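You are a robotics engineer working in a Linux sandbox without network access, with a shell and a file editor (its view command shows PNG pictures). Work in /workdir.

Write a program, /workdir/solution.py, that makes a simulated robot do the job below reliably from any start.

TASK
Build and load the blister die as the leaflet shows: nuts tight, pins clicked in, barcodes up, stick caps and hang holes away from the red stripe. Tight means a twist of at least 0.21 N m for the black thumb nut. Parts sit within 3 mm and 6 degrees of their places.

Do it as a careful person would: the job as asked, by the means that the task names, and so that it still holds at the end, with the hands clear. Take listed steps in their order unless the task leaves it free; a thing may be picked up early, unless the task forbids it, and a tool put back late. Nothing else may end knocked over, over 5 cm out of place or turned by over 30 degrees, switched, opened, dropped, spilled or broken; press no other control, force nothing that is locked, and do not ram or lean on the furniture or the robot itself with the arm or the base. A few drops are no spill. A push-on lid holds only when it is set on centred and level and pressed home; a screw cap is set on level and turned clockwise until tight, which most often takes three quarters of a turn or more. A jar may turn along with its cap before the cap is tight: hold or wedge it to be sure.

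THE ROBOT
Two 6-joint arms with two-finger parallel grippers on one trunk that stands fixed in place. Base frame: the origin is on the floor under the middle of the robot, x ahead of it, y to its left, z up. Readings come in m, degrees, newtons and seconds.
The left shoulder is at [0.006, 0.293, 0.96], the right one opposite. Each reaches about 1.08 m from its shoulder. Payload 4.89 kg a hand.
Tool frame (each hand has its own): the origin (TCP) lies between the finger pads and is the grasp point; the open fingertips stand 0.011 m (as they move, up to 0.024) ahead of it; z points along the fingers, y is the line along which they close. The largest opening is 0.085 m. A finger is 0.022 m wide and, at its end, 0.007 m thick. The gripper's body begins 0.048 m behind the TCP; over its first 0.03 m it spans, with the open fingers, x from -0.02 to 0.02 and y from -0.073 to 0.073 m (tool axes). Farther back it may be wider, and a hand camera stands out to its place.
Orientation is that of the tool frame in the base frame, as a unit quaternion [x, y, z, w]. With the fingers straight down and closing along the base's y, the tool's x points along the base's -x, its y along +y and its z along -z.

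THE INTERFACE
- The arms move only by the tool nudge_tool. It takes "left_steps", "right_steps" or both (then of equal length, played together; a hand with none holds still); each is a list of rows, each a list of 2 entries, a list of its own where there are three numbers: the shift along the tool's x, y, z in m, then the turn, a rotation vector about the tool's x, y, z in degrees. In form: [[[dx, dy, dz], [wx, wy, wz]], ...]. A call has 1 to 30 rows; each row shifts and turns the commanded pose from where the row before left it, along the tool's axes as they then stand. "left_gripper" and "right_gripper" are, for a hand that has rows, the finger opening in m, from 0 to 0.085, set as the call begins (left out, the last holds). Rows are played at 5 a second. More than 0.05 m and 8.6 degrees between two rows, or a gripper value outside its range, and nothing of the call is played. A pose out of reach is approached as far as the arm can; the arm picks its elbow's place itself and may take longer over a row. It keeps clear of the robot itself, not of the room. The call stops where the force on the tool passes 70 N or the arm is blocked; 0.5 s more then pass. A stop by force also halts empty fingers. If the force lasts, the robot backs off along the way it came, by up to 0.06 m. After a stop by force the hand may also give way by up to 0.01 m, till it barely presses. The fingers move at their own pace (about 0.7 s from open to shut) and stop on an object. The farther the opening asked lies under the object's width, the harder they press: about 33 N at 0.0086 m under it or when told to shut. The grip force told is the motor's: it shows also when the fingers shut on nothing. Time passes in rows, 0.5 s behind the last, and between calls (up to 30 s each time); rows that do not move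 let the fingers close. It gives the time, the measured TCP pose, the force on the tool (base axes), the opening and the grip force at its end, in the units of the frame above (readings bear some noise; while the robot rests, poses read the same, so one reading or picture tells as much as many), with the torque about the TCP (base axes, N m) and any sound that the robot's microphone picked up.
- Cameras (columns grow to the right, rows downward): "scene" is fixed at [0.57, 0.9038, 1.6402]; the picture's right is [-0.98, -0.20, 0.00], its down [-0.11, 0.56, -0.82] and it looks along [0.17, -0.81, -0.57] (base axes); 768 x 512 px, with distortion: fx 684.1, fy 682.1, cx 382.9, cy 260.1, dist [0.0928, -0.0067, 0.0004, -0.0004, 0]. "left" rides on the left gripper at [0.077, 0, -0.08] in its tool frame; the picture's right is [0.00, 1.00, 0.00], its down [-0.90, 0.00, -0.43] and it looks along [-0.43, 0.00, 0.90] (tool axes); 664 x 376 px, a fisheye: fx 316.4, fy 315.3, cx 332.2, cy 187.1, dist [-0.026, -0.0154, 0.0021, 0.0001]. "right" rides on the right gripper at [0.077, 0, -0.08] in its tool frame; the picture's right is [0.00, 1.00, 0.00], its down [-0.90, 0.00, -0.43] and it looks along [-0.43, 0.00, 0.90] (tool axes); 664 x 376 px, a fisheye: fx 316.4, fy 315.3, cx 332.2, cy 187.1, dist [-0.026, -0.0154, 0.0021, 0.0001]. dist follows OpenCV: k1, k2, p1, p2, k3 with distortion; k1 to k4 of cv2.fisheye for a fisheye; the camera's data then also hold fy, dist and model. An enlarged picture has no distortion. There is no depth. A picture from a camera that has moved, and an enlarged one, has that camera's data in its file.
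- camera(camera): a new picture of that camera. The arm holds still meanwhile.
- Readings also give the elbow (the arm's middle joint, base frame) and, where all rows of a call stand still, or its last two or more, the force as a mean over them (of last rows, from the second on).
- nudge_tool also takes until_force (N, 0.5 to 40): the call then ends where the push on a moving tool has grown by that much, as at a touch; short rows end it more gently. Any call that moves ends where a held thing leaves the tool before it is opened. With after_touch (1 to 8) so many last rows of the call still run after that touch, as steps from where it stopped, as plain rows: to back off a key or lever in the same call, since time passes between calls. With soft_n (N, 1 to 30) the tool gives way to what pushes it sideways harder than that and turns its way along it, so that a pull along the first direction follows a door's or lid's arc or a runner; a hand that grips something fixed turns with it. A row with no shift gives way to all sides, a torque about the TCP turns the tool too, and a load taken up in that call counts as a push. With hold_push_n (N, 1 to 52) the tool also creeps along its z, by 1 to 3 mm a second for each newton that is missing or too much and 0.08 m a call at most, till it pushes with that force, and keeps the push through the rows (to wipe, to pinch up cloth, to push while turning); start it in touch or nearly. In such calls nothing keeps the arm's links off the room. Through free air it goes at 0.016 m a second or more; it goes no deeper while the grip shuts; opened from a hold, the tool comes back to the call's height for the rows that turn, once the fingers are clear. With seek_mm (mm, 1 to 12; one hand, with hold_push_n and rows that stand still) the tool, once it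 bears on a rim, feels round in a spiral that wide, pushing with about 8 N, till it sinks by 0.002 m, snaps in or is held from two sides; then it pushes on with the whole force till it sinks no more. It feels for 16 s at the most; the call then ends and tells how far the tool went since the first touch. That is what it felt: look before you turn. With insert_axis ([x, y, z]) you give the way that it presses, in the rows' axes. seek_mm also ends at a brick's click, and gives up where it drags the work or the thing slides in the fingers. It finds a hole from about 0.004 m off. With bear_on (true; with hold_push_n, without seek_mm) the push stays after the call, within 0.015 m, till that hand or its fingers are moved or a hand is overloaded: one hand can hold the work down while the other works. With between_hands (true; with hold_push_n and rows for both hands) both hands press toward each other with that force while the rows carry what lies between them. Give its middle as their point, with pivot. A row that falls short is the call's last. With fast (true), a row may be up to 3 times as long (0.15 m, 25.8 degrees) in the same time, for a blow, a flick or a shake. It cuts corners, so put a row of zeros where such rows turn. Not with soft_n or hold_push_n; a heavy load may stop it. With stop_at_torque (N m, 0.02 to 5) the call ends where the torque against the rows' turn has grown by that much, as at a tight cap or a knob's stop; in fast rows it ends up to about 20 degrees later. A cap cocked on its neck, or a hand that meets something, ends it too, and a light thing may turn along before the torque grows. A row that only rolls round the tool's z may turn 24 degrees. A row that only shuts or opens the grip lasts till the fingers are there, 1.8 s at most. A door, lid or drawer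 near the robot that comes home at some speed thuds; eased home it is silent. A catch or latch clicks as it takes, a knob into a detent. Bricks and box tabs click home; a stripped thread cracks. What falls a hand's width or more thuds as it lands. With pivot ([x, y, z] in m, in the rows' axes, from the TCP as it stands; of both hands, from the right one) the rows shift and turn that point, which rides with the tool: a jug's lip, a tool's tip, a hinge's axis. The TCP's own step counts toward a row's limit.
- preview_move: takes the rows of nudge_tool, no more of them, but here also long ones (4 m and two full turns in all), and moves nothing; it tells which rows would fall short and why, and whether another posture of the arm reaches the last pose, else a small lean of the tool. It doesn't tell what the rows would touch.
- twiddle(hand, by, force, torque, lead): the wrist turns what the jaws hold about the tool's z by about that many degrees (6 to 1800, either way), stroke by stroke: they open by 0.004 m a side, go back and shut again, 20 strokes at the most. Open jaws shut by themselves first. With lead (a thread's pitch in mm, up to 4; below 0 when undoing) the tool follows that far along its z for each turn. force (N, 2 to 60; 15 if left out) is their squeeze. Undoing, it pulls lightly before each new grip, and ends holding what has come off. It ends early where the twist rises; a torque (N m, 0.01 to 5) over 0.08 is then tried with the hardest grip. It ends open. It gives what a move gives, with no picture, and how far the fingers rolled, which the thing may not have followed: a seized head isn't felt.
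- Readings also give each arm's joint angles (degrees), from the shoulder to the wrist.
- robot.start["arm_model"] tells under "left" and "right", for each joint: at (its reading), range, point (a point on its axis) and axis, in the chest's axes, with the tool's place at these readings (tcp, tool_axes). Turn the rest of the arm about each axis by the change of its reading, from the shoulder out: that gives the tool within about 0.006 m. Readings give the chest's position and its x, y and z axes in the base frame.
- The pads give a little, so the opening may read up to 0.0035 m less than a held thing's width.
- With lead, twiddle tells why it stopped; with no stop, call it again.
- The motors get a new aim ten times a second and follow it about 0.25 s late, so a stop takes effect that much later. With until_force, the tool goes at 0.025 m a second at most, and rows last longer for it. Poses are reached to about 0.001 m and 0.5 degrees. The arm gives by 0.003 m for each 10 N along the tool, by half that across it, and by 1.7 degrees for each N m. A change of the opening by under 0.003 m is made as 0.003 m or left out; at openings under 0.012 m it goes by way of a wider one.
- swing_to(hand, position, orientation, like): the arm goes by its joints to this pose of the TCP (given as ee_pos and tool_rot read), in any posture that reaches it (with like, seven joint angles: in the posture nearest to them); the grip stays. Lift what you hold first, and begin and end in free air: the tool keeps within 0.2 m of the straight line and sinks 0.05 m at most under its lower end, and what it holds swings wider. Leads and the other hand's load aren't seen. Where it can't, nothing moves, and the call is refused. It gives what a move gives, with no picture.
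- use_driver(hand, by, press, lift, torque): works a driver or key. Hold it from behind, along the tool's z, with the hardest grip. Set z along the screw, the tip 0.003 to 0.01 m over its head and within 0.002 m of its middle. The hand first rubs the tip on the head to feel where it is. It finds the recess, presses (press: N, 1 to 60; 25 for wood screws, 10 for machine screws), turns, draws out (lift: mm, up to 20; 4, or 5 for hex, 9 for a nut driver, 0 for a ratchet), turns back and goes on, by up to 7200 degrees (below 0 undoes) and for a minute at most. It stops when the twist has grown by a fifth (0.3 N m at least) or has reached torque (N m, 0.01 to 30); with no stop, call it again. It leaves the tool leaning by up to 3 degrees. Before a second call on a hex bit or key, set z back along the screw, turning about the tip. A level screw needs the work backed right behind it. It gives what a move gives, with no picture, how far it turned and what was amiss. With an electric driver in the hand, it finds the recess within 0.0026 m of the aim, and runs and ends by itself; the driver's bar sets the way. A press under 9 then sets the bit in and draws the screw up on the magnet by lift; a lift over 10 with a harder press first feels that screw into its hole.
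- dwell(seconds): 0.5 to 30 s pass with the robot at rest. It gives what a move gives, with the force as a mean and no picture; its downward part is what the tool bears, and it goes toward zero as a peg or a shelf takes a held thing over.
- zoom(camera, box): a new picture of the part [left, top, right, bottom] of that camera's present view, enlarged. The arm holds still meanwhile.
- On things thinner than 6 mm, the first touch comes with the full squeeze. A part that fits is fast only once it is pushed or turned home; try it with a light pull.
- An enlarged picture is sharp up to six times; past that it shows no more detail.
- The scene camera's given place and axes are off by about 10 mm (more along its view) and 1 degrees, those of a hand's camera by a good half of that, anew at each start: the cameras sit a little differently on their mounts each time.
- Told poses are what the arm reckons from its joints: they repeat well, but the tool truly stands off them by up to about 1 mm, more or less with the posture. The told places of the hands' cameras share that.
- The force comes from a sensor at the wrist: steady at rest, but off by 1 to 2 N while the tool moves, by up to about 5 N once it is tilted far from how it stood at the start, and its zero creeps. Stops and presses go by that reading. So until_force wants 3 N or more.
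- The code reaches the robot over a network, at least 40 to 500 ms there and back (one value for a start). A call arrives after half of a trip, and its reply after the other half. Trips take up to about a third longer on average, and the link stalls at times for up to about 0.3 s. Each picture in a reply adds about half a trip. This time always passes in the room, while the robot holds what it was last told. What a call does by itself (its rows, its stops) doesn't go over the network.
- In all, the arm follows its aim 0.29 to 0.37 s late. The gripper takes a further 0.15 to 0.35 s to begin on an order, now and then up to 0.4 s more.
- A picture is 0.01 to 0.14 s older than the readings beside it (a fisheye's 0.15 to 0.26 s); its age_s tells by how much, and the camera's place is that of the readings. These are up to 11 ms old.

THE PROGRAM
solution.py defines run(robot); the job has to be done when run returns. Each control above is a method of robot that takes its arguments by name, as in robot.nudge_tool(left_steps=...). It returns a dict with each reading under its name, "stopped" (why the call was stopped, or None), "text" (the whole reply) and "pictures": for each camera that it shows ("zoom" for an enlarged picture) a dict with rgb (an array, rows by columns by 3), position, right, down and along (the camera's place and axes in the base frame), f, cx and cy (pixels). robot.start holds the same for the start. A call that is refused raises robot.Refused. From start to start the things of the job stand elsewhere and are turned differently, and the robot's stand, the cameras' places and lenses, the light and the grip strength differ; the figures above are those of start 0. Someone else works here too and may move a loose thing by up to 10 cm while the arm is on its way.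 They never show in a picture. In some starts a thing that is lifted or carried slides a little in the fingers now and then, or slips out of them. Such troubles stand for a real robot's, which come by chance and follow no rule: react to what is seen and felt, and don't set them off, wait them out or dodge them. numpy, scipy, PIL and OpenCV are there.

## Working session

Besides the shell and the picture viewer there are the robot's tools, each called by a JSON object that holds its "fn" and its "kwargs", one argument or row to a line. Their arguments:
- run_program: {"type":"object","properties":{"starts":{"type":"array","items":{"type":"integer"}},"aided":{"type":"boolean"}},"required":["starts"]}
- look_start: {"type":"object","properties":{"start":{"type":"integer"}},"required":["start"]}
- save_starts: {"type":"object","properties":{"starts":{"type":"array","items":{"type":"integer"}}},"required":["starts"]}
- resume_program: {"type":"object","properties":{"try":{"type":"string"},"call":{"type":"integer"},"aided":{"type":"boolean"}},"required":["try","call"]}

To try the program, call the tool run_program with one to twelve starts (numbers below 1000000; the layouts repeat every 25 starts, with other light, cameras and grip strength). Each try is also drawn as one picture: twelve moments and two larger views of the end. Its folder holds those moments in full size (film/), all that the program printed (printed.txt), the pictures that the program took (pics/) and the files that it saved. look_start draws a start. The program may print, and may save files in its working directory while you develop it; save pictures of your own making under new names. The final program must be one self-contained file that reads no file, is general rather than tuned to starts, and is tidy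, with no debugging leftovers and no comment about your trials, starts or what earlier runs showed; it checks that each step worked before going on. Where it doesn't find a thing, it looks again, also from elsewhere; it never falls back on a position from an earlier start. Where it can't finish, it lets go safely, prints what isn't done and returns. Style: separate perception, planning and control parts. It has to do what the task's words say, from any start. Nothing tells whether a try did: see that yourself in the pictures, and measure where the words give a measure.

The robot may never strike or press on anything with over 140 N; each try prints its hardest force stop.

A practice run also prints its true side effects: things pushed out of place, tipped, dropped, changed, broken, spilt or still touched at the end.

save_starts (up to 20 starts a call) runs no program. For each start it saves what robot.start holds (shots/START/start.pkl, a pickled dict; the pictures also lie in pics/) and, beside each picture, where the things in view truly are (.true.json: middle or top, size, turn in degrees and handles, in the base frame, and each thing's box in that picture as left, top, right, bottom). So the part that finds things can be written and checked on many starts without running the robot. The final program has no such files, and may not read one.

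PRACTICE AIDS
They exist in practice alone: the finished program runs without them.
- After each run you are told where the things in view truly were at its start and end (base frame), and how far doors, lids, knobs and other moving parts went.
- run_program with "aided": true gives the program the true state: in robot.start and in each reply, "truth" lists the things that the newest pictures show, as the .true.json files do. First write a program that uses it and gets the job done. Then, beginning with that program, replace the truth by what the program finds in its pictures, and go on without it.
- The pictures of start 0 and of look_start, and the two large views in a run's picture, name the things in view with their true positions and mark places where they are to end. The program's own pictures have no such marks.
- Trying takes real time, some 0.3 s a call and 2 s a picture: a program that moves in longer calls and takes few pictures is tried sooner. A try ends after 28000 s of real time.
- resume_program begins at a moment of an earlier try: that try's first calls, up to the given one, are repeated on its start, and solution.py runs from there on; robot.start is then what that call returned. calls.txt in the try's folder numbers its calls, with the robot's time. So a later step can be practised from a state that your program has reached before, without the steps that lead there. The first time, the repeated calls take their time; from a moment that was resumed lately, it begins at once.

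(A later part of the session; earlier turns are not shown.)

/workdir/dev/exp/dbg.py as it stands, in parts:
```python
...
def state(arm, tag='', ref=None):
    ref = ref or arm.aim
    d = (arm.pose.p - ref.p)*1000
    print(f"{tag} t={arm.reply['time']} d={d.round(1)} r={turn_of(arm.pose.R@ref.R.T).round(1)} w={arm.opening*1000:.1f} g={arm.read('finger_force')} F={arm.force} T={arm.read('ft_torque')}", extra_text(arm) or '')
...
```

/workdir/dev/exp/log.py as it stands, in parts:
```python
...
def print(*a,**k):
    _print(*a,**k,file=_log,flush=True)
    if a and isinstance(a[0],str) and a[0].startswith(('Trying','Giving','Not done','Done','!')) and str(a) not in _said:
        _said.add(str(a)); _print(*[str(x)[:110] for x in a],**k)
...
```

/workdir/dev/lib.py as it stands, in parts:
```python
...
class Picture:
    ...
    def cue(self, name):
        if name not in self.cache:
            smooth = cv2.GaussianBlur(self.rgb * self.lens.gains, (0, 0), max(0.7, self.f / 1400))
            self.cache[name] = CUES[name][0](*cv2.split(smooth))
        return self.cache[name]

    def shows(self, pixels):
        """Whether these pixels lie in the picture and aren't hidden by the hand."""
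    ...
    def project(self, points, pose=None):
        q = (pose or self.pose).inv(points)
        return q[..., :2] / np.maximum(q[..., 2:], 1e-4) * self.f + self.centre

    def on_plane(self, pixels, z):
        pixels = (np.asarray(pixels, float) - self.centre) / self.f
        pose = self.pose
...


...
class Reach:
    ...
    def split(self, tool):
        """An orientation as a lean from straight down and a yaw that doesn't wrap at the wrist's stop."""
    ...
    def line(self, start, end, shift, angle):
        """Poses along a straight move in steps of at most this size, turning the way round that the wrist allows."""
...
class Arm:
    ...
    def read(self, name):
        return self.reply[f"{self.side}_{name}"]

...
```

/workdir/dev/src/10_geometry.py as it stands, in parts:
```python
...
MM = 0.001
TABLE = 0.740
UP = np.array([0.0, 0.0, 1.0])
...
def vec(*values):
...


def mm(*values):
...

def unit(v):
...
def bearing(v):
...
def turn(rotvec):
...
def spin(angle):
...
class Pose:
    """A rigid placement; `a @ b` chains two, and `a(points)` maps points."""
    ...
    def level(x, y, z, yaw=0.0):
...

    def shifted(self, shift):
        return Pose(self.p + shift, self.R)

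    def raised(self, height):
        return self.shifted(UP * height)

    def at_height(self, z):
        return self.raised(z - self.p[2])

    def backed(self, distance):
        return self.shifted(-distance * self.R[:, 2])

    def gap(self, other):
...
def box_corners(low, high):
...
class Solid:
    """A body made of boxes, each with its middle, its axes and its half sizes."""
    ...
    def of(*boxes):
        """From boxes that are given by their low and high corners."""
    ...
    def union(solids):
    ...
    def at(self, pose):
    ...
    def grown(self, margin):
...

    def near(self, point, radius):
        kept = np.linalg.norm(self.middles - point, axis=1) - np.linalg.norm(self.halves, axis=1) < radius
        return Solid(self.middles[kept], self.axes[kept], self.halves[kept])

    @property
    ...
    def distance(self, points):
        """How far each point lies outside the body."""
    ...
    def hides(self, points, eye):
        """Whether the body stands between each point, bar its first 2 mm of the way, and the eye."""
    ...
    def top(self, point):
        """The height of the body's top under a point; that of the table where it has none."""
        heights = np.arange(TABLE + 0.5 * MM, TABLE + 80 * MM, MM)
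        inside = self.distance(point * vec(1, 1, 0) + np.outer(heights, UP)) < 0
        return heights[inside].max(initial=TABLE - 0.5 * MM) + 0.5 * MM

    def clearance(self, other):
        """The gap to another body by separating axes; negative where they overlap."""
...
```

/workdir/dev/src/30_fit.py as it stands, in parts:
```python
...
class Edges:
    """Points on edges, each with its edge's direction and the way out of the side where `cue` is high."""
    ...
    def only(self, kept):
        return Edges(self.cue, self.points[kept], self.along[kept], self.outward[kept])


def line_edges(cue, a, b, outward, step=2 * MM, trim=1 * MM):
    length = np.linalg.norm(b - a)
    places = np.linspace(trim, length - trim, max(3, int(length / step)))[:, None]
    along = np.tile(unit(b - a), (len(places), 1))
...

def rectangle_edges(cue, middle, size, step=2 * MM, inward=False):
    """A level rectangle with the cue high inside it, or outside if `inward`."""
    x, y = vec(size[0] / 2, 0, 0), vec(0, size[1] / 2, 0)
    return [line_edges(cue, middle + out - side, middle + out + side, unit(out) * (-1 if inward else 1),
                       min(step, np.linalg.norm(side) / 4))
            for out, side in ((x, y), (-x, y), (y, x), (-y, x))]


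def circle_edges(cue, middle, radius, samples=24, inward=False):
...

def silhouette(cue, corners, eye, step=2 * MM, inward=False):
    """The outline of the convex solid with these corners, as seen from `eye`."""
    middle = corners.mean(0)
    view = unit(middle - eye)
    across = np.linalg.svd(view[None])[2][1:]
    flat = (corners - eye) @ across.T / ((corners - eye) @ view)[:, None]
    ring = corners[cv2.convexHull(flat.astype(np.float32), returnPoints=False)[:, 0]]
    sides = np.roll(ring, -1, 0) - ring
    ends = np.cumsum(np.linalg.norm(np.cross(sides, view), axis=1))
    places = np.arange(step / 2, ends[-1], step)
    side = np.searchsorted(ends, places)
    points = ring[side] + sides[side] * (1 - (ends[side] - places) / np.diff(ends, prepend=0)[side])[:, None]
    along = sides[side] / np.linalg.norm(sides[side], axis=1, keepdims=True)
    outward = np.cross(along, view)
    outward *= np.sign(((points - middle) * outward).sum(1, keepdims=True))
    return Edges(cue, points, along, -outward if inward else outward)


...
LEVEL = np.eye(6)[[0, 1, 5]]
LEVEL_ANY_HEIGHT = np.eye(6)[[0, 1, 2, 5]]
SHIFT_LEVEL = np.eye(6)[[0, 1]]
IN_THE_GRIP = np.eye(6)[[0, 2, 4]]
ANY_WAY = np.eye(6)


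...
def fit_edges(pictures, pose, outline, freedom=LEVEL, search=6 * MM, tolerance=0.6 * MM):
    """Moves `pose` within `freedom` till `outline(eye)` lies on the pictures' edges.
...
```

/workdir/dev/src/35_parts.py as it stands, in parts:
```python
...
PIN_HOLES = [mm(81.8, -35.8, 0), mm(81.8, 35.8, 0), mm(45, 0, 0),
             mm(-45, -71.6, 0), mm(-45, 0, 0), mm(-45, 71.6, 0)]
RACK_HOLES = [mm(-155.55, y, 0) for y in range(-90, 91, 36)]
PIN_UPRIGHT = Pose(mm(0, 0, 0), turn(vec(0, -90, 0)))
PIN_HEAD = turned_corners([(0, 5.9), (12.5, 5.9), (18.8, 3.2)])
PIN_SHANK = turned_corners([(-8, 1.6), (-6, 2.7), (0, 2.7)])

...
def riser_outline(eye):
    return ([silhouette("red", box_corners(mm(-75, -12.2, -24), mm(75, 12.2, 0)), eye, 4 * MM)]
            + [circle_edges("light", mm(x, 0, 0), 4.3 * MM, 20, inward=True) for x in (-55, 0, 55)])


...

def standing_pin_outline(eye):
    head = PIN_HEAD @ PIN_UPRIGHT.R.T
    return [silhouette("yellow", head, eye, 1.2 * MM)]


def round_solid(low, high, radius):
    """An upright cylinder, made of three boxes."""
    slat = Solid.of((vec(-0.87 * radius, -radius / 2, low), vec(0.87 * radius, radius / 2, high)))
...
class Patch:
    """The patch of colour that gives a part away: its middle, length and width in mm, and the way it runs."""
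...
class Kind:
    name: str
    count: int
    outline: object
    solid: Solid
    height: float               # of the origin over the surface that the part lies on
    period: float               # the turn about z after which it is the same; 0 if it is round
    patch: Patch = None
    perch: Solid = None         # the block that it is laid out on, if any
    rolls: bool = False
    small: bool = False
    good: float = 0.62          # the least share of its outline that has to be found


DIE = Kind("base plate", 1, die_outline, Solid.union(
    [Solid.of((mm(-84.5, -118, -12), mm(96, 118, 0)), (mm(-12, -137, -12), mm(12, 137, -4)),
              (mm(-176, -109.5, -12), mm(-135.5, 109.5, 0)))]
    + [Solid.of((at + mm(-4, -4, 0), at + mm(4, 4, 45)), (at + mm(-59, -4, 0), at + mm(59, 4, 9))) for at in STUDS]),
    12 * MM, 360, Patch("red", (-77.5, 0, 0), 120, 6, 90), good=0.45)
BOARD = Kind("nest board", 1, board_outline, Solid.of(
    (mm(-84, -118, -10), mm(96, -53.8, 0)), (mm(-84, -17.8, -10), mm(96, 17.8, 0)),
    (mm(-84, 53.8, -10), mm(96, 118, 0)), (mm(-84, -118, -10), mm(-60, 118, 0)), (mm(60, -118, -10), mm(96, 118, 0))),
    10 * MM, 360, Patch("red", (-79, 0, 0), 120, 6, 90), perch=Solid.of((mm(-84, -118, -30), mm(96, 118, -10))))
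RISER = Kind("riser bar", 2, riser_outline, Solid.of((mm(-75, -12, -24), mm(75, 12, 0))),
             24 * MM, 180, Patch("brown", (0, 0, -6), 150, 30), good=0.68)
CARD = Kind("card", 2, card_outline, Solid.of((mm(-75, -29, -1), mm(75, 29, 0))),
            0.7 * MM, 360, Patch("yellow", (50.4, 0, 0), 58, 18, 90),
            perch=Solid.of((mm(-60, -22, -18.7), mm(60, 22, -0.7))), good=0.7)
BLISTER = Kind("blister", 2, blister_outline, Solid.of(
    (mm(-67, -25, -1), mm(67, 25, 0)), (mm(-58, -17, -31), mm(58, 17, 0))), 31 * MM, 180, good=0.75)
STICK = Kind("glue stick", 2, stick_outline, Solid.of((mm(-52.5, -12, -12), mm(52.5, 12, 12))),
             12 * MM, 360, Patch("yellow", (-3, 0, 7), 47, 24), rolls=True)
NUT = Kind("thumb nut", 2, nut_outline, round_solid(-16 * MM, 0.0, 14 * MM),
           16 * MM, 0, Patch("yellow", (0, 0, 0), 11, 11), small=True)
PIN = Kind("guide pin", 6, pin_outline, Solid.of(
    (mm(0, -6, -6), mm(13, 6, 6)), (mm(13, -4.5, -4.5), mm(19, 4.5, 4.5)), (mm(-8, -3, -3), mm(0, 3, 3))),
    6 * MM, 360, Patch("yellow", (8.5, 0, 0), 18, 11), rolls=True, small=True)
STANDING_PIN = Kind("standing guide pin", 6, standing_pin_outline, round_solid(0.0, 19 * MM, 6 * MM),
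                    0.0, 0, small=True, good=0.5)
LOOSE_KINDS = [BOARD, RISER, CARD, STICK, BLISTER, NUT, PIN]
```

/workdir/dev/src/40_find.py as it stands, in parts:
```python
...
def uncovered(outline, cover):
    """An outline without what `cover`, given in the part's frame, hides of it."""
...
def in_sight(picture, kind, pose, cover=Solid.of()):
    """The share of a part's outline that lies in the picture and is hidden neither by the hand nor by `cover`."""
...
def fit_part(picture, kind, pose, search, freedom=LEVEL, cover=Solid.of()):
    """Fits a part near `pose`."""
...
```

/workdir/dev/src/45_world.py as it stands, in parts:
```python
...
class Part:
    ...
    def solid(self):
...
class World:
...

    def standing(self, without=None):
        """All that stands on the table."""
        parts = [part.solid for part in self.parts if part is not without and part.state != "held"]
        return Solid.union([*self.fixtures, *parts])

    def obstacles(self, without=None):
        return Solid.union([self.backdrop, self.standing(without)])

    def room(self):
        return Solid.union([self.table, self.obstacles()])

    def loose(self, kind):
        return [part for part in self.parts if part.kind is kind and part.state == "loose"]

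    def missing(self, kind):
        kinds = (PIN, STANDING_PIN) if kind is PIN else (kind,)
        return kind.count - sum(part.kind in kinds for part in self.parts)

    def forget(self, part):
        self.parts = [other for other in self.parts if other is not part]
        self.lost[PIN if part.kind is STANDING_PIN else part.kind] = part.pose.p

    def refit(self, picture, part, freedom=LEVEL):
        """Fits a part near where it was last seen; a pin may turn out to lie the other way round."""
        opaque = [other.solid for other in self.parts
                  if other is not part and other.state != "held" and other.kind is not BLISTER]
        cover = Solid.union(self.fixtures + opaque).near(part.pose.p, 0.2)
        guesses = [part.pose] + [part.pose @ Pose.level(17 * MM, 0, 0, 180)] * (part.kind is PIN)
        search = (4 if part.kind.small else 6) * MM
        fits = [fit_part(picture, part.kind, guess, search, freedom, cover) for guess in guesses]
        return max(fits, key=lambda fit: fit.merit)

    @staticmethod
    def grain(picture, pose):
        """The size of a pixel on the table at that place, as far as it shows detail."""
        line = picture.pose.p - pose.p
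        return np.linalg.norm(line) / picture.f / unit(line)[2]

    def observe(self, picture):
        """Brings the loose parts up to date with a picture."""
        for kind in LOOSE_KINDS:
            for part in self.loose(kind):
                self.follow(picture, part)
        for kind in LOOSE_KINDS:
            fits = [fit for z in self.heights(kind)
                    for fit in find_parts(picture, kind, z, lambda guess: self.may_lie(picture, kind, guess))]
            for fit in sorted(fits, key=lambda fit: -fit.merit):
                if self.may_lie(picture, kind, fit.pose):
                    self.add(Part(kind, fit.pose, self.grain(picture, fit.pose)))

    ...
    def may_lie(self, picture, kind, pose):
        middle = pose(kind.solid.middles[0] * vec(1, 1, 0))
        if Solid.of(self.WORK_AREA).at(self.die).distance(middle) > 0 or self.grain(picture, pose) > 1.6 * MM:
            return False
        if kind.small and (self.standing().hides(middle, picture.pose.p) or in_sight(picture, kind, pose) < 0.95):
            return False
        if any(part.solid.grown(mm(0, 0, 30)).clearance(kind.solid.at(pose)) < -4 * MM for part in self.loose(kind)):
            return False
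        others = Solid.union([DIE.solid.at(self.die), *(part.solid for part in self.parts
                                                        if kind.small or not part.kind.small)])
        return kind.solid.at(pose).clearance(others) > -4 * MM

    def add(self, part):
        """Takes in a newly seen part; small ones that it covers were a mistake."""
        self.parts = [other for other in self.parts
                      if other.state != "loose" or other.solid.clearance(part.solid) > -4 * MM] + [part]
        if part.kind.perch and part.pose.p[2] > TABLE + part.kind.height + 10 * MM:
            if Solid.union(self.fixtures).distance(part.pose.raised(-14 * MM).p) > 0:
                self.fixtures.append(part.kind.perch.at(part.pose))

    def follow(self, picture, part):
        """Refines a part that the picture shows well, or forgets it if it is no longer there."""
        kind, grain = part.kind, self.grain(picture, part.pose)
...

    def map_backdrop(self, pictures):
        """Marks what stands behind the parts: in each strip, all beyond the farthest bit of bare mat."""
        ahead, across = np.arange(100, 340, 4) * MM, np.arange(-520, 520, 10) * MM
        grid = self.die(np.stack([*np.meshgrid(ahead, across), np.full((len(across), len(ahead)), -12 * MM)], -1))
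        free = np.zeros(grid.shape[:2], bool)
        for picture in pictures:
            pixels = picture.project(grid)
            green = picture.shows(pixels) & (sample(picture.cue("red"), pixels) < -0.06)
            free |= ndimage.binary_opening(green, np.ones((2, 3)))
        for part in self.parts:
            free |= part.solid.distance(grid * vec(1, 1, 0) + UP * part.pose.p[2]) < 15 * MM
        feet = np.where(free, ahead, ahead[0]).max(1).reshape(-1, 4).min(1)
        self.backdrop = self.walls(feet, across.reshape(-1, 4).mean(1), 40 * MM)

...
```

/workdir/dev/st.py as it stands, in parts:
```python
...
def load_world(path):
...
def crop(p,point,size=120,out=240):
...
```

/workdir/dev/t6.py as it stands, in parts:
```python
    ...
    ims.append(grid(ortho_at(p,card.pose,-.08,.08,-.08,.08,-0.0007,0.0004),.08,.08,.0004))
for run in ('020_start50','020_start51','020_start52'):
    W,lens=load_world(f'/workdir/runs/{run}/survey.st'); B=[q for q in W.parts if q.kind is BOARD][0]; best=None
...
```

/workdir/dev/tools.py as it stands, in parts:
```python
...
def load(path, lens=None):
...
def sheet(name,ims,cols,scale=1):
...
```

View /workdir/out/a.png

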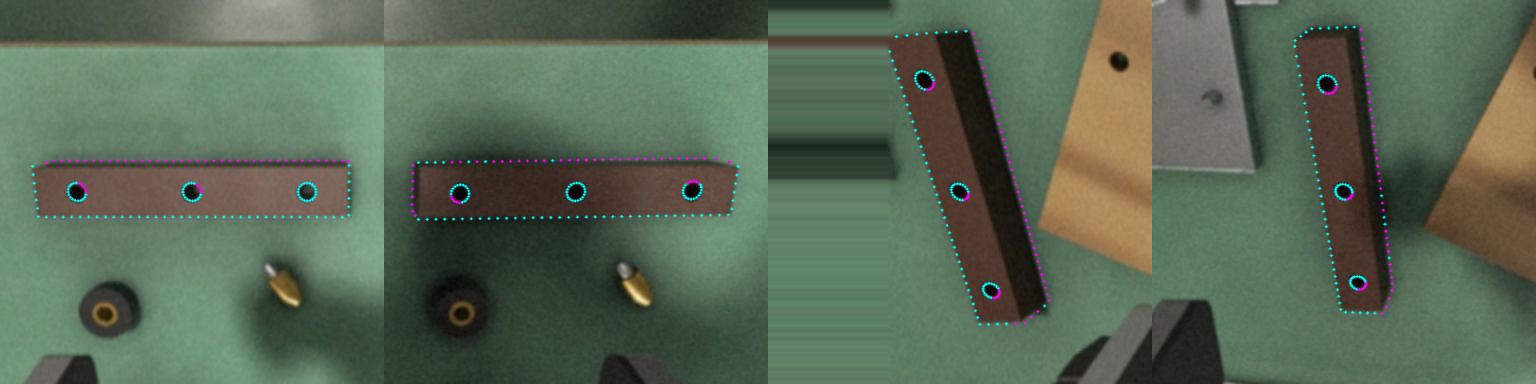

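```bash
cd /workdir/dev; python3 - <<'E'
import re
def sub(path, old, new, n=1):
    s=open(path).read(); assert s.count(old)>=1, (path, old[:60]); assert n!=1 or s.count(old)==1,(path,'many',old[:60]); open(path,'w').write(s.replace(old,new))
g='src/10_geometry.py'
sub(g,'''    def near(self, point, radius):
        kept = np.linalg.norm(self.middles - point, axis=1) - np.linalg.norm(self.halves, axis=1) < radius
        return Solid(self.middles[kept], self.axes[kept], self.halves[kept])
''','''    def shifted(self, shift):
        return Solid(self.middles + shift, self.axes, self.halves)

    def only(self, kept):
        return Solid(self.middles[kept], self.axes[kept], self.halves[kept])

    def near(self, point, radius):
        return self.only(np.linalg.norm(self.middles - point, axis=1) - np.linalg.norm(self.halves, axis=1) < radius)

    def above(self, z):
        return self.only(self.corners[:, 2].reshape(-1, 8).min(1) > z)
''')
sub(g,'''        """The height of the body's top under a point; that of the table where it has none."""
        heights = np.arange(TABLE + 0.5 * MM, TABLE + 80 * MM, MM)
''','''        """The height of the body's top below a point; that of the table where it has none."""
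        heights = np.arange(TABLE + 0.5 * MM, point[2], MM)
''')
f='src/30_fit.py'
sub(f,'''        return Edges(self.cue, self.points[kept], self.along[kept], self.outward[kept])
''','''        return Edges(self.cue, self.points[kept], self.along[kept], self.outward[kept])

    def rising(self, cue):
        """The same edges with another cue, which is high on the outside."""
        return Edges(cue, self.points, self.along, -self.outward)
''')
sub(f,'def silhouette(cue, corners, eye, step=2 * MM, inward=False):','def silhouette(cue, corners, eye, step):')
sub(f,'''    return Edges(cue, points, along, -outward if inward else outward)
''','''    return Edges(cue, points, along, outward)
''')
sub(f,'def rectangle_edges(cue, middle, size, step=2 * MM, inward=False):\n    """A level rectangle with the cue high inside it, or outside if `inward`."""',
 'def rectangle_edges(cue, middle, size, step=2 * MM):\n    """A level rectangle with the cue high inside it."""')
sub(f,'''    return [line_edges(cue, middle + out - side, middle + out + side, unit(out) * (-1 if inward else 1),
                       min(step, np.linalg.norm(side) / 4))
''','''    return [line_edges(cue, middle + out - side, middle + out + side, unit(out), min(step, np.linalg.norm(side) / 4))
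''')
sub(f,'''SHIFT_LEVEL = np.eye(6)[[0, 1]]
IN_THE_GRIP = np.eye(6)[[0, 2, 4]]
ANY_WAY = np.eye(6)
''','''LENGTHWISE = np.eye(6)[[0]]
IN_THE_GRIP = np.eye(6)[[0, 2, 4]]
ANY_WAY_BUT_ROLL = np.eye(6)[[0, 1, 2, 4, 5]]
''')
p='src/35_parts.py'
sub(p,'''    return ([silhouette("red", box_corners(mm(-75, -12.2, -24), mm(75, 12.2, 0)), eye, 4 * MM)]
            + [circle_edges("light", mm(x, 0, 0), 4.3 * MM, 20, inward=True) for x in (-55, 0, 55)])
''','''    rim = silhouette("red", box_corners(mm(-75, -12.2, -24), mm(75, 12.2, 0)), eye, 4 * MM)
    lit = rim.points[:, 2] > -0.1 * MM
    return ([rim.only(lit), rim.only(~lit).rising("light")]
            + [circle_edges("light", mm(x, 0, 0), 4.2 * MM, 20, inward=True) for x in (-55, 0, 55)])
''')
sub(p,'''def standing_pin_outline(eye):
    head = PIN_HEAD @ PIN_UPRIGHT.R.T
    return [silhouette("yellow", head, eye, 1.2 * MM)]
''','''def standing_pin_outline(eye):
    return [silhouette("yellow", PIN_UPRIGHT(PIN_HEAD), eye, 1.2 * MM)]


def stray_pin_outline(eye):
    return [silhouette("yellow", PIN_HEAD, eye, 1.2 * MM)]
''')
sub(p,'''PIN_SHANK = turned''','''PIN_MIDDLE = mm(8.5, 0, 0)
PIN_SHANK = turned''')
sub(p,'''    good: float = 0.62          # the least share of its outline that has to be found
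''','''    good: float = 0.62          # the least share of its outline that has to be found
    lying: "Kind" = None        # the kind that it is when it lies on the table, if that is another

    @property
    def family(self):
        return self.lying or self
''')
sub(p,'''    10 * MM, 360, Patch("red", (-79, 0, 0), 120, 6, 90), perch=Solid.of((mm(-84, -118, -30), mm(96, 118, -10))))
''','''    10 * MM, 360, Patch("red", (-79, 0, 0), 120, 6, 90), perch=Solid.of(
        (mm(-3, -80, -30), mm(13, 80, -10)), (mm(-67, -93, -30), mm(78, -77, -10)), (mm(-67, 77, -30), mm(78, 93, -10))))
''')
sub(p,'(0, 0, -6), 150, 30), good=0.68)','(0, 0, -6), 150, 30))')
sub(p,'mm(-60, -22, -18.7), mm(60, 22, -0.7)','mm(-51.5, -16.5, -18.7), mm(51.5, 16.5, -0.7)')
sub(p,'''STANDING_PIN = Kind("standing guide pin", 6, standing_pin_outline, round_solid(0.0, 19 * MM, 6 * MM),
                    0.0, 0, small=True, good=0.5)
''','''STANDING_PIN = Kind("standing guide pin", 6, standing_pin_outline, Solid.union(
    [round_solid(0.0, 19 * MM, 6 * MM), Solid.of((mm(-2.7, -2.7, -8), mm(2.7, 2.7, 0)))]),
    0.0, 0, small=True, good=0.5, lying=PIN)
STRAY_PIN = Kind("stray guide pin", 6, stray_pin_outline, PIN.solid, 6 * MM, 360, small=True, good=0.45, lying=PIN)
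''')
open('src/40_find.py','a').write('''

STRAY_HEIGHTS = TABLE + np.arange(4, 66, 0.5) * MM


def brass_lines(picture, known):
    """The lines of sight, as points at the stray heights, to spots like a pin's head that lie on nothing `known`."""
    yellow, pixel = picture.cue("yellow"), (picture.pose.p[2] - TABLE - 20 * MM) / picture.f
    wide, narrow = (np.ones((int(size * MM / pixel) | 1,) * 2, np.uint8) for size in (24, 3.5))
    brass = (cv2.morphologyEx(yellow, cv2.MORPH_TOPHAT, wide) > 0.12) & (yellow > 0.27) & (picture.cue("red") < 0.31)
    brass = brass.astype(np.uint8)
    for corners in picture.project(known.corners).reshape(-1, 8, 2):
        cv2.fillConvexPoly(brass, cv2.convexHull(np.clip(corners, -3e4, 3e4).astype(np.int32)), 0)
    labels, spots = ndimage.label(cv2.morphologyEx(brass, cv2.MORPH_OPEN, narrow))
    lines = []
    for pixels in (np.argwhere(labels == label)[:, ::-1] for label in range(1, spots + 1)):
        spread = np.linalg.eigvalsh(np.cov(picture.on_plane(pixels, TABLE + 20 * MM)[:, :2].T))
        width, length = np.sqrt(12 * np.maximum(spread, 0)) / MM
        if width > 4 and 8 < length < 28 and picture.shows(pixels).mean() > 0.7:
            lines.append(np.array([picture.on_plane(pixels.mean(0), z) for z in STRAY_HEIGHTS]))
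    return lines


def fit_stray_pin(pictures, middle, cover):
    """The pose of a pin whose head lies about `middle` and may point any way, and the share of its outline found."""
    aims = [(0, 89), (0, -89)] + list(product(range(0, 360, 45), (0, -40, 40)))
    guesses = [Pose(middle, spin(yaw) @ turn(vec(0, -pitch, 0))) @ Pose.level(*-PIN_MIDDLE) for yaw, pitch in aims]

    def fitted(pose, search):
        return fit_edges(pictures, pose, uncovered(STRAY_PIN.outline, cover.at(pose.inv)), ANY_WAY_BUT_ROLL, search)

    rough = sorted((fitted(guess, 3 * MM) for guess in guesses), key=lambda fit: -fit[1])
    return max((fitted(pose, 1.5 * MM) for pose, _ in rough[:4]), key=lambda fit: fit[1])
''')
w='src/45_world.py'
sub(w,'''    def standing(self, without=None):
        """All that stands on the table."""
        parts = [part.solid for part in self.parts if part is not without and part.state != "held"]
        return Solid.union([*self.fixtures, *parts])

    def obstacles(self, without=None):
        return Solid.union([self.backdrop, self.standing(without)])

    def room(self):
        return Solid.union([self.table, self.obstacles()])

    def loose(self, kind):
        return [part for part in self.parts if part.kind is kind and part.state == "loose"]

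    def missing(self, kind):
        kinds = (PIN, STANDING_PIN) if kind is PIN else (kind,)
        return kind.count - sum(part.kind in kinds for part in self.parts)

    def forget(self, part):
        self.parts = [other for other in self.parts if other is not part]
        self.lost[PIN if part.kind is STANDING_PIN else part.kind] = part.pose.p

    def refit(self, picture, part, freedom=LEVEL):
        """Fits a part near where it was last seen; a pin may turn out to lie the other way round."""
        opaque = [other.solid for other in self.parts
                  if other is not part and other.state != "held" and other.kind is not BLISTER]
        cover = Solid.union(self.fixtures + opaque).near(part.pose.p, 0.2)
        guesses = [part.pose] + [part.pose @ Pose.level(17 * MM, 0, 0, 180)] * (part.kind is PIN)
        search = (4 if part.kind.small else 6) * MM
        fits = [fit_part(picture, part.kind, guess, search, freedom, cover) for guess in guesses]
        return max(fits, key=lambda fit: fit.merit)
''','''    def standing(self, *without):
        """All that stands on the table."""
        parts = [part.solid for part in self.parts if part not in without and part.state != "held"]
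        return Solid.union([*self.fixtures, *parts])

    def opaque(self, *without):
        return self.standing(*without, *(part for part in self.parts if part.kind is BLISTER))

    def obstacles(self, *without):
        return Solid.union([self.backdrop, self.standing(*without)])

    def loose(self, *kinds):
        return [part for part in self.parts if part.kind in kinds and part.state == "loose"]

    def missing(self, kind):
        return kind.count - sum(part.kind.family is kind.family for part in self.parts)

    def forget(self, part):
        self.parts = [other for other in self.parts if other is not part]
        self.lost[part.kind.family] = part.pose.p

    def refit(self, picture, part):
        """Fits a part near where it was last seen; a pin may turn out to lie the other way round."""
        cover = self.opaque(part).near(part.pose.p, 0.2)
        guesses = [part.pose] + [part.pose @ Pose.level(*2 * PIN_MIDDLE, 180)] * (part.kind is PIN)
        search = (4 if part.kind.small else 6) * MM
        fits = [fit_part(picture, part.kind, guess, search, cover=cover) for guess in guesses]
        return max(fits, key=lambda fit: fit.merit)
''')
sub(w,'''    def observe(self, picture):
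        """Brings the loose parts up to date with a picture."""
        for kind in LOOSE_KINDS:
            for part in self.loose(kind):
                self.follow(picture, part)
        for kind in LOOSE_KINDS:
''','''    def observe(self, picture, kinds):
        """Brings the loose parts up to date with a picture, and takes in new ones of these kinds."""
        for part in self.loose(*LOOSE_KINDS):
            self.follow(picture, part)
        for kind in kinds:
''')
sub(w,'''    @staticmethod
    def heights(kind):
        perched = [TABLE - (kind.perch.middles - kind.perch.halves)[0, 2]] if kind.perch else []
        return perched + [TABLE + kind.height]
''','''    def heights(self, kind):
        """Where a part may lie: on its block, on the table or, once one has got lost, on the plate or the board."""
        perched = [TABLE - kind.perch.corners[:, 2].min()] if kind.perch else []
        dropped_on = [DIE.height, DIE.height + RISER.height + BOARD.height] * (kind in self.lost and kind is not PIN)
        return perched + [TABLE + surface + kind.height for surface in [0.0] + dropped_on]
''')
sub(w,'''        if kind.small and (self.standing().hides(middle, picture.pose.p) or in_sight(picture, kind, pose) < 0.95):
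            return False
        if any(part.solid.grown(mm(0, 0, 30)).clearance(kind.solid.at(pose)) < -4 * MM for part in self.loose(kind)):
            return False
        others = Solid.union([DIE.solid.at(self.die), *(part.solid for part in self.parts
                                                        if kind.small or not part.kind.small)])
        return kind.solid.at(pose).clearance(others) > -4 * MM
''','''        if kind.small and (self.standing().hides(middle, picture.pose.p) or in_sight(picture, kind, pose) < 0.95):
            return False
        foot = pose.p[2] - kind.height
        if not self.perched(kind, pose) and foot > self.standing().top(middle + UP * (foot - middle[2] + MM)) + 2 * MM:
            return False
        if any(part.solid.grown(mm(0, 0, 30)).clearance(kind.solid.at(pose)) < -4 * MM for part in self.loose(kind)):
            return False
        lesser = self.loose(*(other for other in LOOSE_KINDS[LOOSE_KINDS.index(kind) + 1:] if other.small))
        others = Solid.union([DIE.solid.at(self.die), *(part.solid for part in self.parts if part not in lesser)])
        return kind.solid.at(pose).clearance(others) > -4 * MM

    def perched(self, kind, pose):
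        return kind.perch is not None and abs(pose.p[2] - self.heights(kind)[0]) < 2 * MM

    def block_under(self, part):
        """The block that a part lies on, if it is known."""
        return next((block for block in self.fixtures[1:] if block.distance(part.pose.raised(-14 * MM).p) < 0), None)
''')
sub(w,'''        if part.kind.perch and part.pose.p[2] > TABLE + part.kind.height + 10 * MM:
            if Solid.union(self.fixtures).distance(part.pose.raised(-14 * MM).p) > 0:
                self.fixtures.append(part.kind.perch.at(part.pose))
''','''        if self.perched(part.kind, part.pose) and not self.block_under(part):
            self.fixtures.append(part.kind.perch.at(part.pose))
''')
sub(w,'''    def map_backdrop(self, pictures):''','''    def unexplained_brass(self, picture):
        """Lines of sight to what may be pins that aren't known."""
        known = [part.solid for part in self.parts if part.kind.family in (PIN, NUT, STICK, CARD)]
        lines = brass_lines(picture, Solid.union(known).grown(0.5 * MM))
        return [line for line in lines if self.grain(picture, Pose.level(*line[0])) < 1.6 * MM
                and self.table.distance(line[0] - UP * 0.03) < 0 < self.backdrop.distance(line[0])]

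    def locate_pin(self, line, pictures):
        """Takes in the pin on a line of sight, however it lies, if pictures from other sides bear it out."""
        lines = [line]
        for picture in pictures:
            gaps = [(np.linalg.norm(other - line, axis=1).min(), other) for other in self.unexplained_brass(picture)]
            lines += [other for gap, other in sorted(gaps, key=lambda pair: pair[0])[:1] if gap < 6 * MM]
        if len(lines) >= 3:
            middle = np.mean(lines, 0)[np.var(lines, 0).sum(1).argmin()]
            pose, share = fit_stray_pin(pictures, middle, self.opaque().near(middle, 0.15))
            if share > STRAY_PIN.good:
                self.parts.append(self.pin_at(pose(PIN_MIDDLE), pose.R[:, 0]))

    def pin_at(self, middle, axis):
        """The pin whose head has this middle and axis: in a hole, flat on the table, or astray."""
        board = [part.pose for part in self.parts if part.kind is BOARD and part.state == "home"]
        for hole in [*self.die(RACK_HOLES), *(pose(place) for pose in board for place in PIN_HOLES)]:
            if abs(axis[2]) > 0.9 and np.linalg.norm((middle - hole - UP * 11 * MM) * vec(1, 1, 0.4)) < 3 * MM:
                return Part(STANDING_PIN, Pose.level(*hole), 0.3 * MM)
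        lowest = self.standing().top(middle) + PIN.height
        flat = abs(axis[2]) < 0.15 and middle[2] < lowest + 2 * MM
        middle = vec(*middle[:2], lowest if flat else max(lowest, middle[2]))
        R = spin(bearing(axis)) @ turn(vec(0, 0 if flat else -np.degrees(np.arcsin(axis[2])), 0))
        kind = PIN if flat and lowest < TABLE + 7 * MM else STRAY_PIN
        return Part(kind, Pose(middle, R) @ Pose.level(*-PIN_MIDDLE), 0.3 * MM)

    def map_backdrop(self, pictures):''')
E
./build.sh; cat > t9.py <<'E'
from st import *
import time
ims=[]
def state_at(run,t):
    fs=sorted(glob.glob(f'/workdir/runs/{run}/t*.st')); return [f for f in fs if int(f[-7:-3])<=t][-1]
for run,lo,hi,t in (('020_start50',123,173,1400),('020_start51',122,153,1500),('020_start52',118,170,1400)):
    W,lens=load_world(state_at(run,t)); print(run,[(q.kind.name[:5],q.state[0]) for q in W.parts if q.kind.family is PIN]); t0=time.time()
    for n in range(lo,hi):
        f=glob.glob(f'/workdir/runs/{run}/{n:03d}_*.pk')[0]; p=load(f,lens[f.split('/')[-1][4]])
        for L in W.unexplained_brass(p):
            im=crop(p,L[0],int(0.08*p.f/np.linalg.norm(p.pose.p-L[0])),130); cv2.putText(im,f'{run[-2:]} {n}',(3,14),0,0.45,(255,255,255),1); ims.append(im)
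    print((time.time()-t0)/(hi-lo))
print(len(ims)); sheet('a.png',ims[:96],12)
E
python3 t9.py
```

```text
built 1872 lines
020_start50 [('stand', 'h'), ('stand', 'h'), ('stand', 'h'), ('stand', 'h'), ('stand', 'h')]
0.023904523849487304
020_start51 [('stand', 'h'), ('stand', 'h'), ('stand', 'h'), ('stand', 'h'), ('stand', 'h')]
0.024192071730090726
020_start52 [('stand', 'h'), ('stand', 'h'), ('stand', 'h'), ('stand', 'h'), ('stand', 'h')]
0.02867734432220459
61
```

View /workdir/out/a.png

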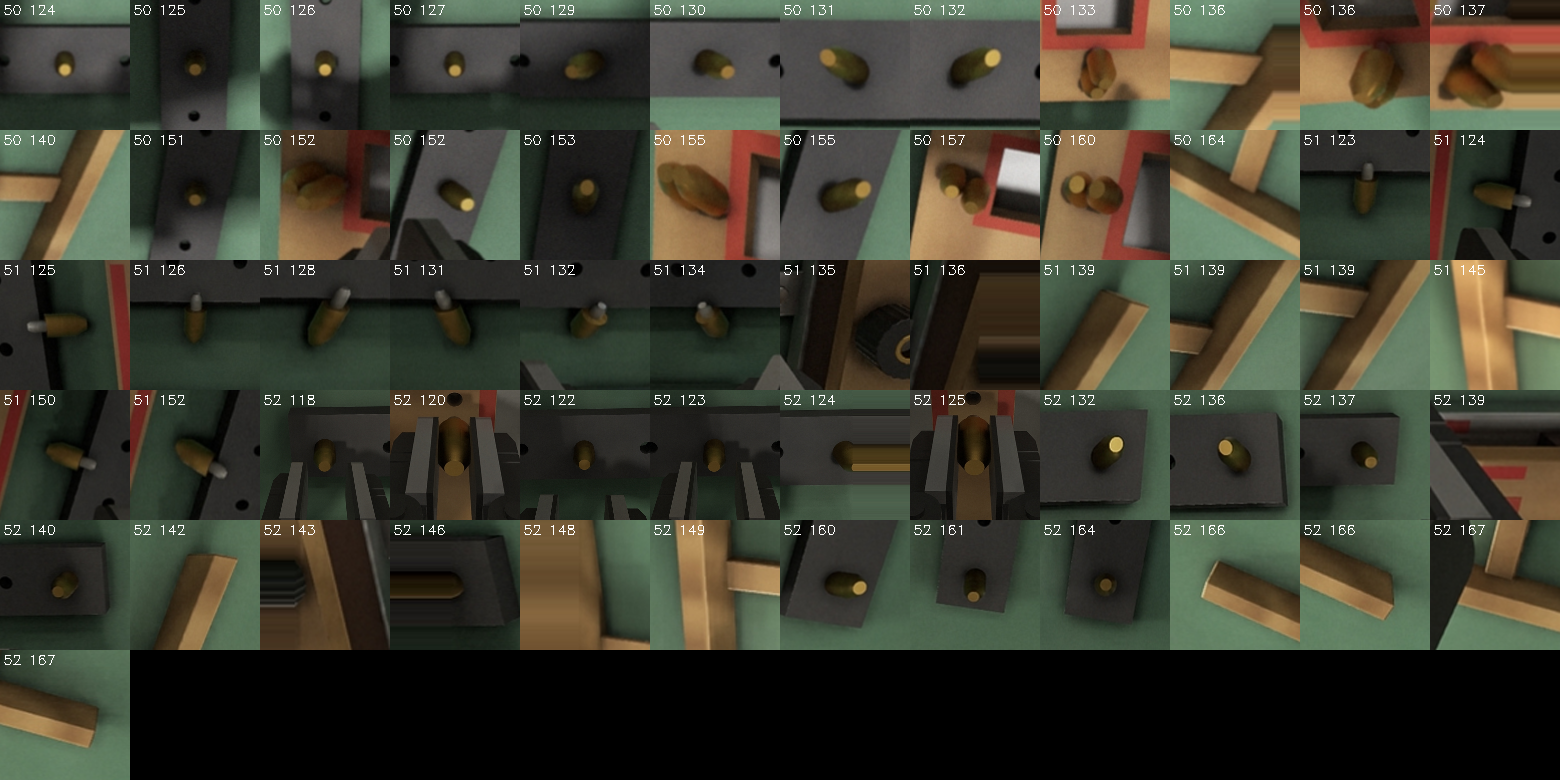

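```bash
cd /workdir/dev; ls -la . src exp snaps; wc -l src/*; cat build.sh
```

```text
.:
total 236
drwxr-xr-x 5 agent agent  4096 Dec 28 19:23 .
drwxr-xr-x 9 agent agent  4096 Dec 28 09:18 ..
-rw-r--r-- 1 agent agent  2453 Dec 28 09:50 ba.py
-rwxr-xr-x 1 agent agent   397 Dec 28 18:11 bad.sh
-rw-r--r-- 1 agent agent  2060 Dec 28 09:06 base0.py
-rwxr-xr-x 1 agent agent   305 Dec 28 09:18 build.sh
-rw-r--r-- 1 agent agent  1003 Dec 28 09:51 cal1.py
-rw-r--r-- 1 agent agent  2310 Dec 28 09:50 cal2.py
-rw-r--r-- 1 agent agent  2620 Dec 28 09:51 cal3.py
-rw-r--r-- 1 agent agent  1073 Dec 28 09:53 cal4.py
-rw-r--r-- 1 agent agent  1282 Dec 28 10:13 dies.py
-rw-r--r-- 1 agent agent  2603 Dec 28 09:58 ev1.py
-rw-r--r-- 1 agent agent  1415 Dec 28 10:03 ev2.py
drwxr-xr-x 2 agent agent  4096 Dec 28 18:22 exp
-rw-r--r-- 1 agent agent  1266 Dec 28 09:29 geo1.py
-rw-r--r-- 1 agent agent  2934 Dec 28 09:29 geo2.py
-rw-r--r-- 1 agent agent  1098 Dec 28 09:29 geo3.py
-rw-r--r-- 1 agent agent  1186 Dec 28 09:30 geo4.py
-rw-r--r-- 1 agent agent  1788 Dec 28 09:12 kin0.py
-rw-r--r-- 1 agent agent 88313 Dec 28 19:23 lib.py
-rw-r--r-- 1 agent agent   786 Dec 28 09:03 montage.py
-rw-r--r-- 1 agent agent  2819 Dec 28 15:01 pl1.py
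-rw-r--r-- 1 agent agent  1040 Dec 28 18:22 plan_view.py
-rw-r--r-- 1 agent agent   531 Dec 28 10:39 show.py
drwxr-xr-x 3 agent agent  4096 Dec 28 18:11 snaps
drwxr-xr-x 2 agent agent  4096 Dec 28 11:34 src
-rw-r--r-- 1 agent agent   780 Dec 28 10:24 st.py
-rw-r--r-- 1 agent agent   454 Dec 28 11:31 t.py
-rw-r--r-- 1 agent agent   599 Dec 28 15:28 t2.py
-rw-r--r-- 1 agent agent   871 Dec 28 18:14 t3.py
-rw-r--r-- 1 agent agent   496 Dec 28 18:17 t4.py
-rw-r--r-- 1 agent agent   396 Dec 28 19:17 t5.py
-rw-r--r-- 1 agent agent  1276 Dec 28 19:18 t6.py
-rw-r--r-- 1 agent agent   670 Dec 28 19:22 t7.py
-rw-r--r-- 1 agent agent  1187 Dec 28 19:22 t8.py
-rw-r--r-- 1 agent agent   810 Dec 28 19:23 t9.py
-rw-r--r-- 1 agent agent  3540 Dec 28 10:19 tools.py

exp:
total 56
drwxr-xr-x 2 agent agent 4096 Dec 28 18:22 .
drwxr-xr-x 5 agent agent 4096 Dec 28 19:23 ..
-rw-r--r-- 1 agent agent 2140 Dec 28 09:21 calib0.py
-rw-r--r-- 1 agent agent 3381 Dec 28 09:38 data1.py
-rw-r--r-- 1 agent agent 3756 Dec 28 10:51 dbg.py
-rw-r--r-- 1 agent agent 1486 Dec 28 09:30 grip1.py
-rw-r--r-- 1 agent agent 4094 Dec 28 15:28 log.py
-rw-r--r-- 1 agent agent 1299 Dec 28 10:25 m1.py
-rw-r--r-- 1 agent agent 1145 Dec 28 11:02 m2.py
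-rw-r--r-- 1 agent agent 1530 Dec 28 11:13 m3.py
-rw-r--r-- 1 agent agent 2536 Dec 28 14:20 m4.py
-rw-r--r-- 1 agent agent 1310 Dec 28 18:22 m5.py
-rw-r--r-- 1 agent agent  412 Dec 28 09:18 survey.py
-rw-r--r-- 1 agent agent  255 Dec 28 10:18 sv.py

snaps:
total 12
drwxr-xr-x 3 agent agent 4096 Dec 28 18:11 .
drwxr-xr-x 5 agent agent 4096 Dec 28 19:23 ..
drwxr-xr-x 2 agent agent 4096 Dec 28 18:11 src_020

src:
total 116
drwxr-xr-x 2 agent agent  4096 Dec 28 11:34 .
drwxr-xr-x 5 agent agent  4096 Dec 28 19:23 ..
-rw-r--r-- 1 agent agent   431 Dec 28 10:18 00_header.py
-rw-r--r-- 1 agent agent  7600 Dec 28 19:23 10_geometry.py
-rw-r--r-- 1 agent agent  4693 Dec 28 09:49 20_camera.py
-rw-r--r-- 1 agent agent  9226 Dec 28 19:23 30_fit.py
-rw-r--r-- 1 agent agent  7051 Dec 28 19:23 35_parts.py
-rw-r--r-- 1 agent agent  7993 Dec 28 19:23 40_find.py
-rw-r--r-- 1 agent agent  9547 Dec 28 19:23 45_world.py
-rw-r--r-- 1 agent agent  3598 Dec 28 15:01 50_kin.py
-rw-r--r-- 1 agent agent  7678 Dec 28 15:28 55_grips.py
-rw-r--r-- 1 agent agent  3063 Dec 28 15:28 57_relay.py
-rw-r--r-- 1 agent agent  2478 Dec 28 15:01 60_paths.py
-rw-r--r-- 1 agent agent  5738 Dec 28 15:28 70_control.py
-rw-r--r-- 1 agent agent 11506 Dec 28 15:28 75_handling.py
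-rw-r--r-- 1 agent agent  7711 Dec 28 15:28 80_job.py
   14 src/00_header.py
  208 src/10_geometry.py
  103 src/20_camera.py
  194 src/30_fit.py
  145 src/35_parts.py
  152 src/40_find.py
  175 src/45_world.py
   64 src/50_kin.py
  157 src/55_grips.py
   55 src/57_relay.py
   42 src/60_paths.py
  133 src/70_control.py
  245 src/75_handling.py
  185 src/80_job.py
 1872 total
#!/bin/bash
# usage: build.sh [experiment file]
cd /workdir/dev
cat src/*.py > /workdir/dev/lib.py
cp lib.py /workdir/solution.py
if [ -n "$1" ]; then for f in "$@"; do cat $f >> /workdir/solution.py; done; fi
python3 -m py_compile /workdir/solution.py && echo built $(wc -l < /workdir/solution.py) lines
```

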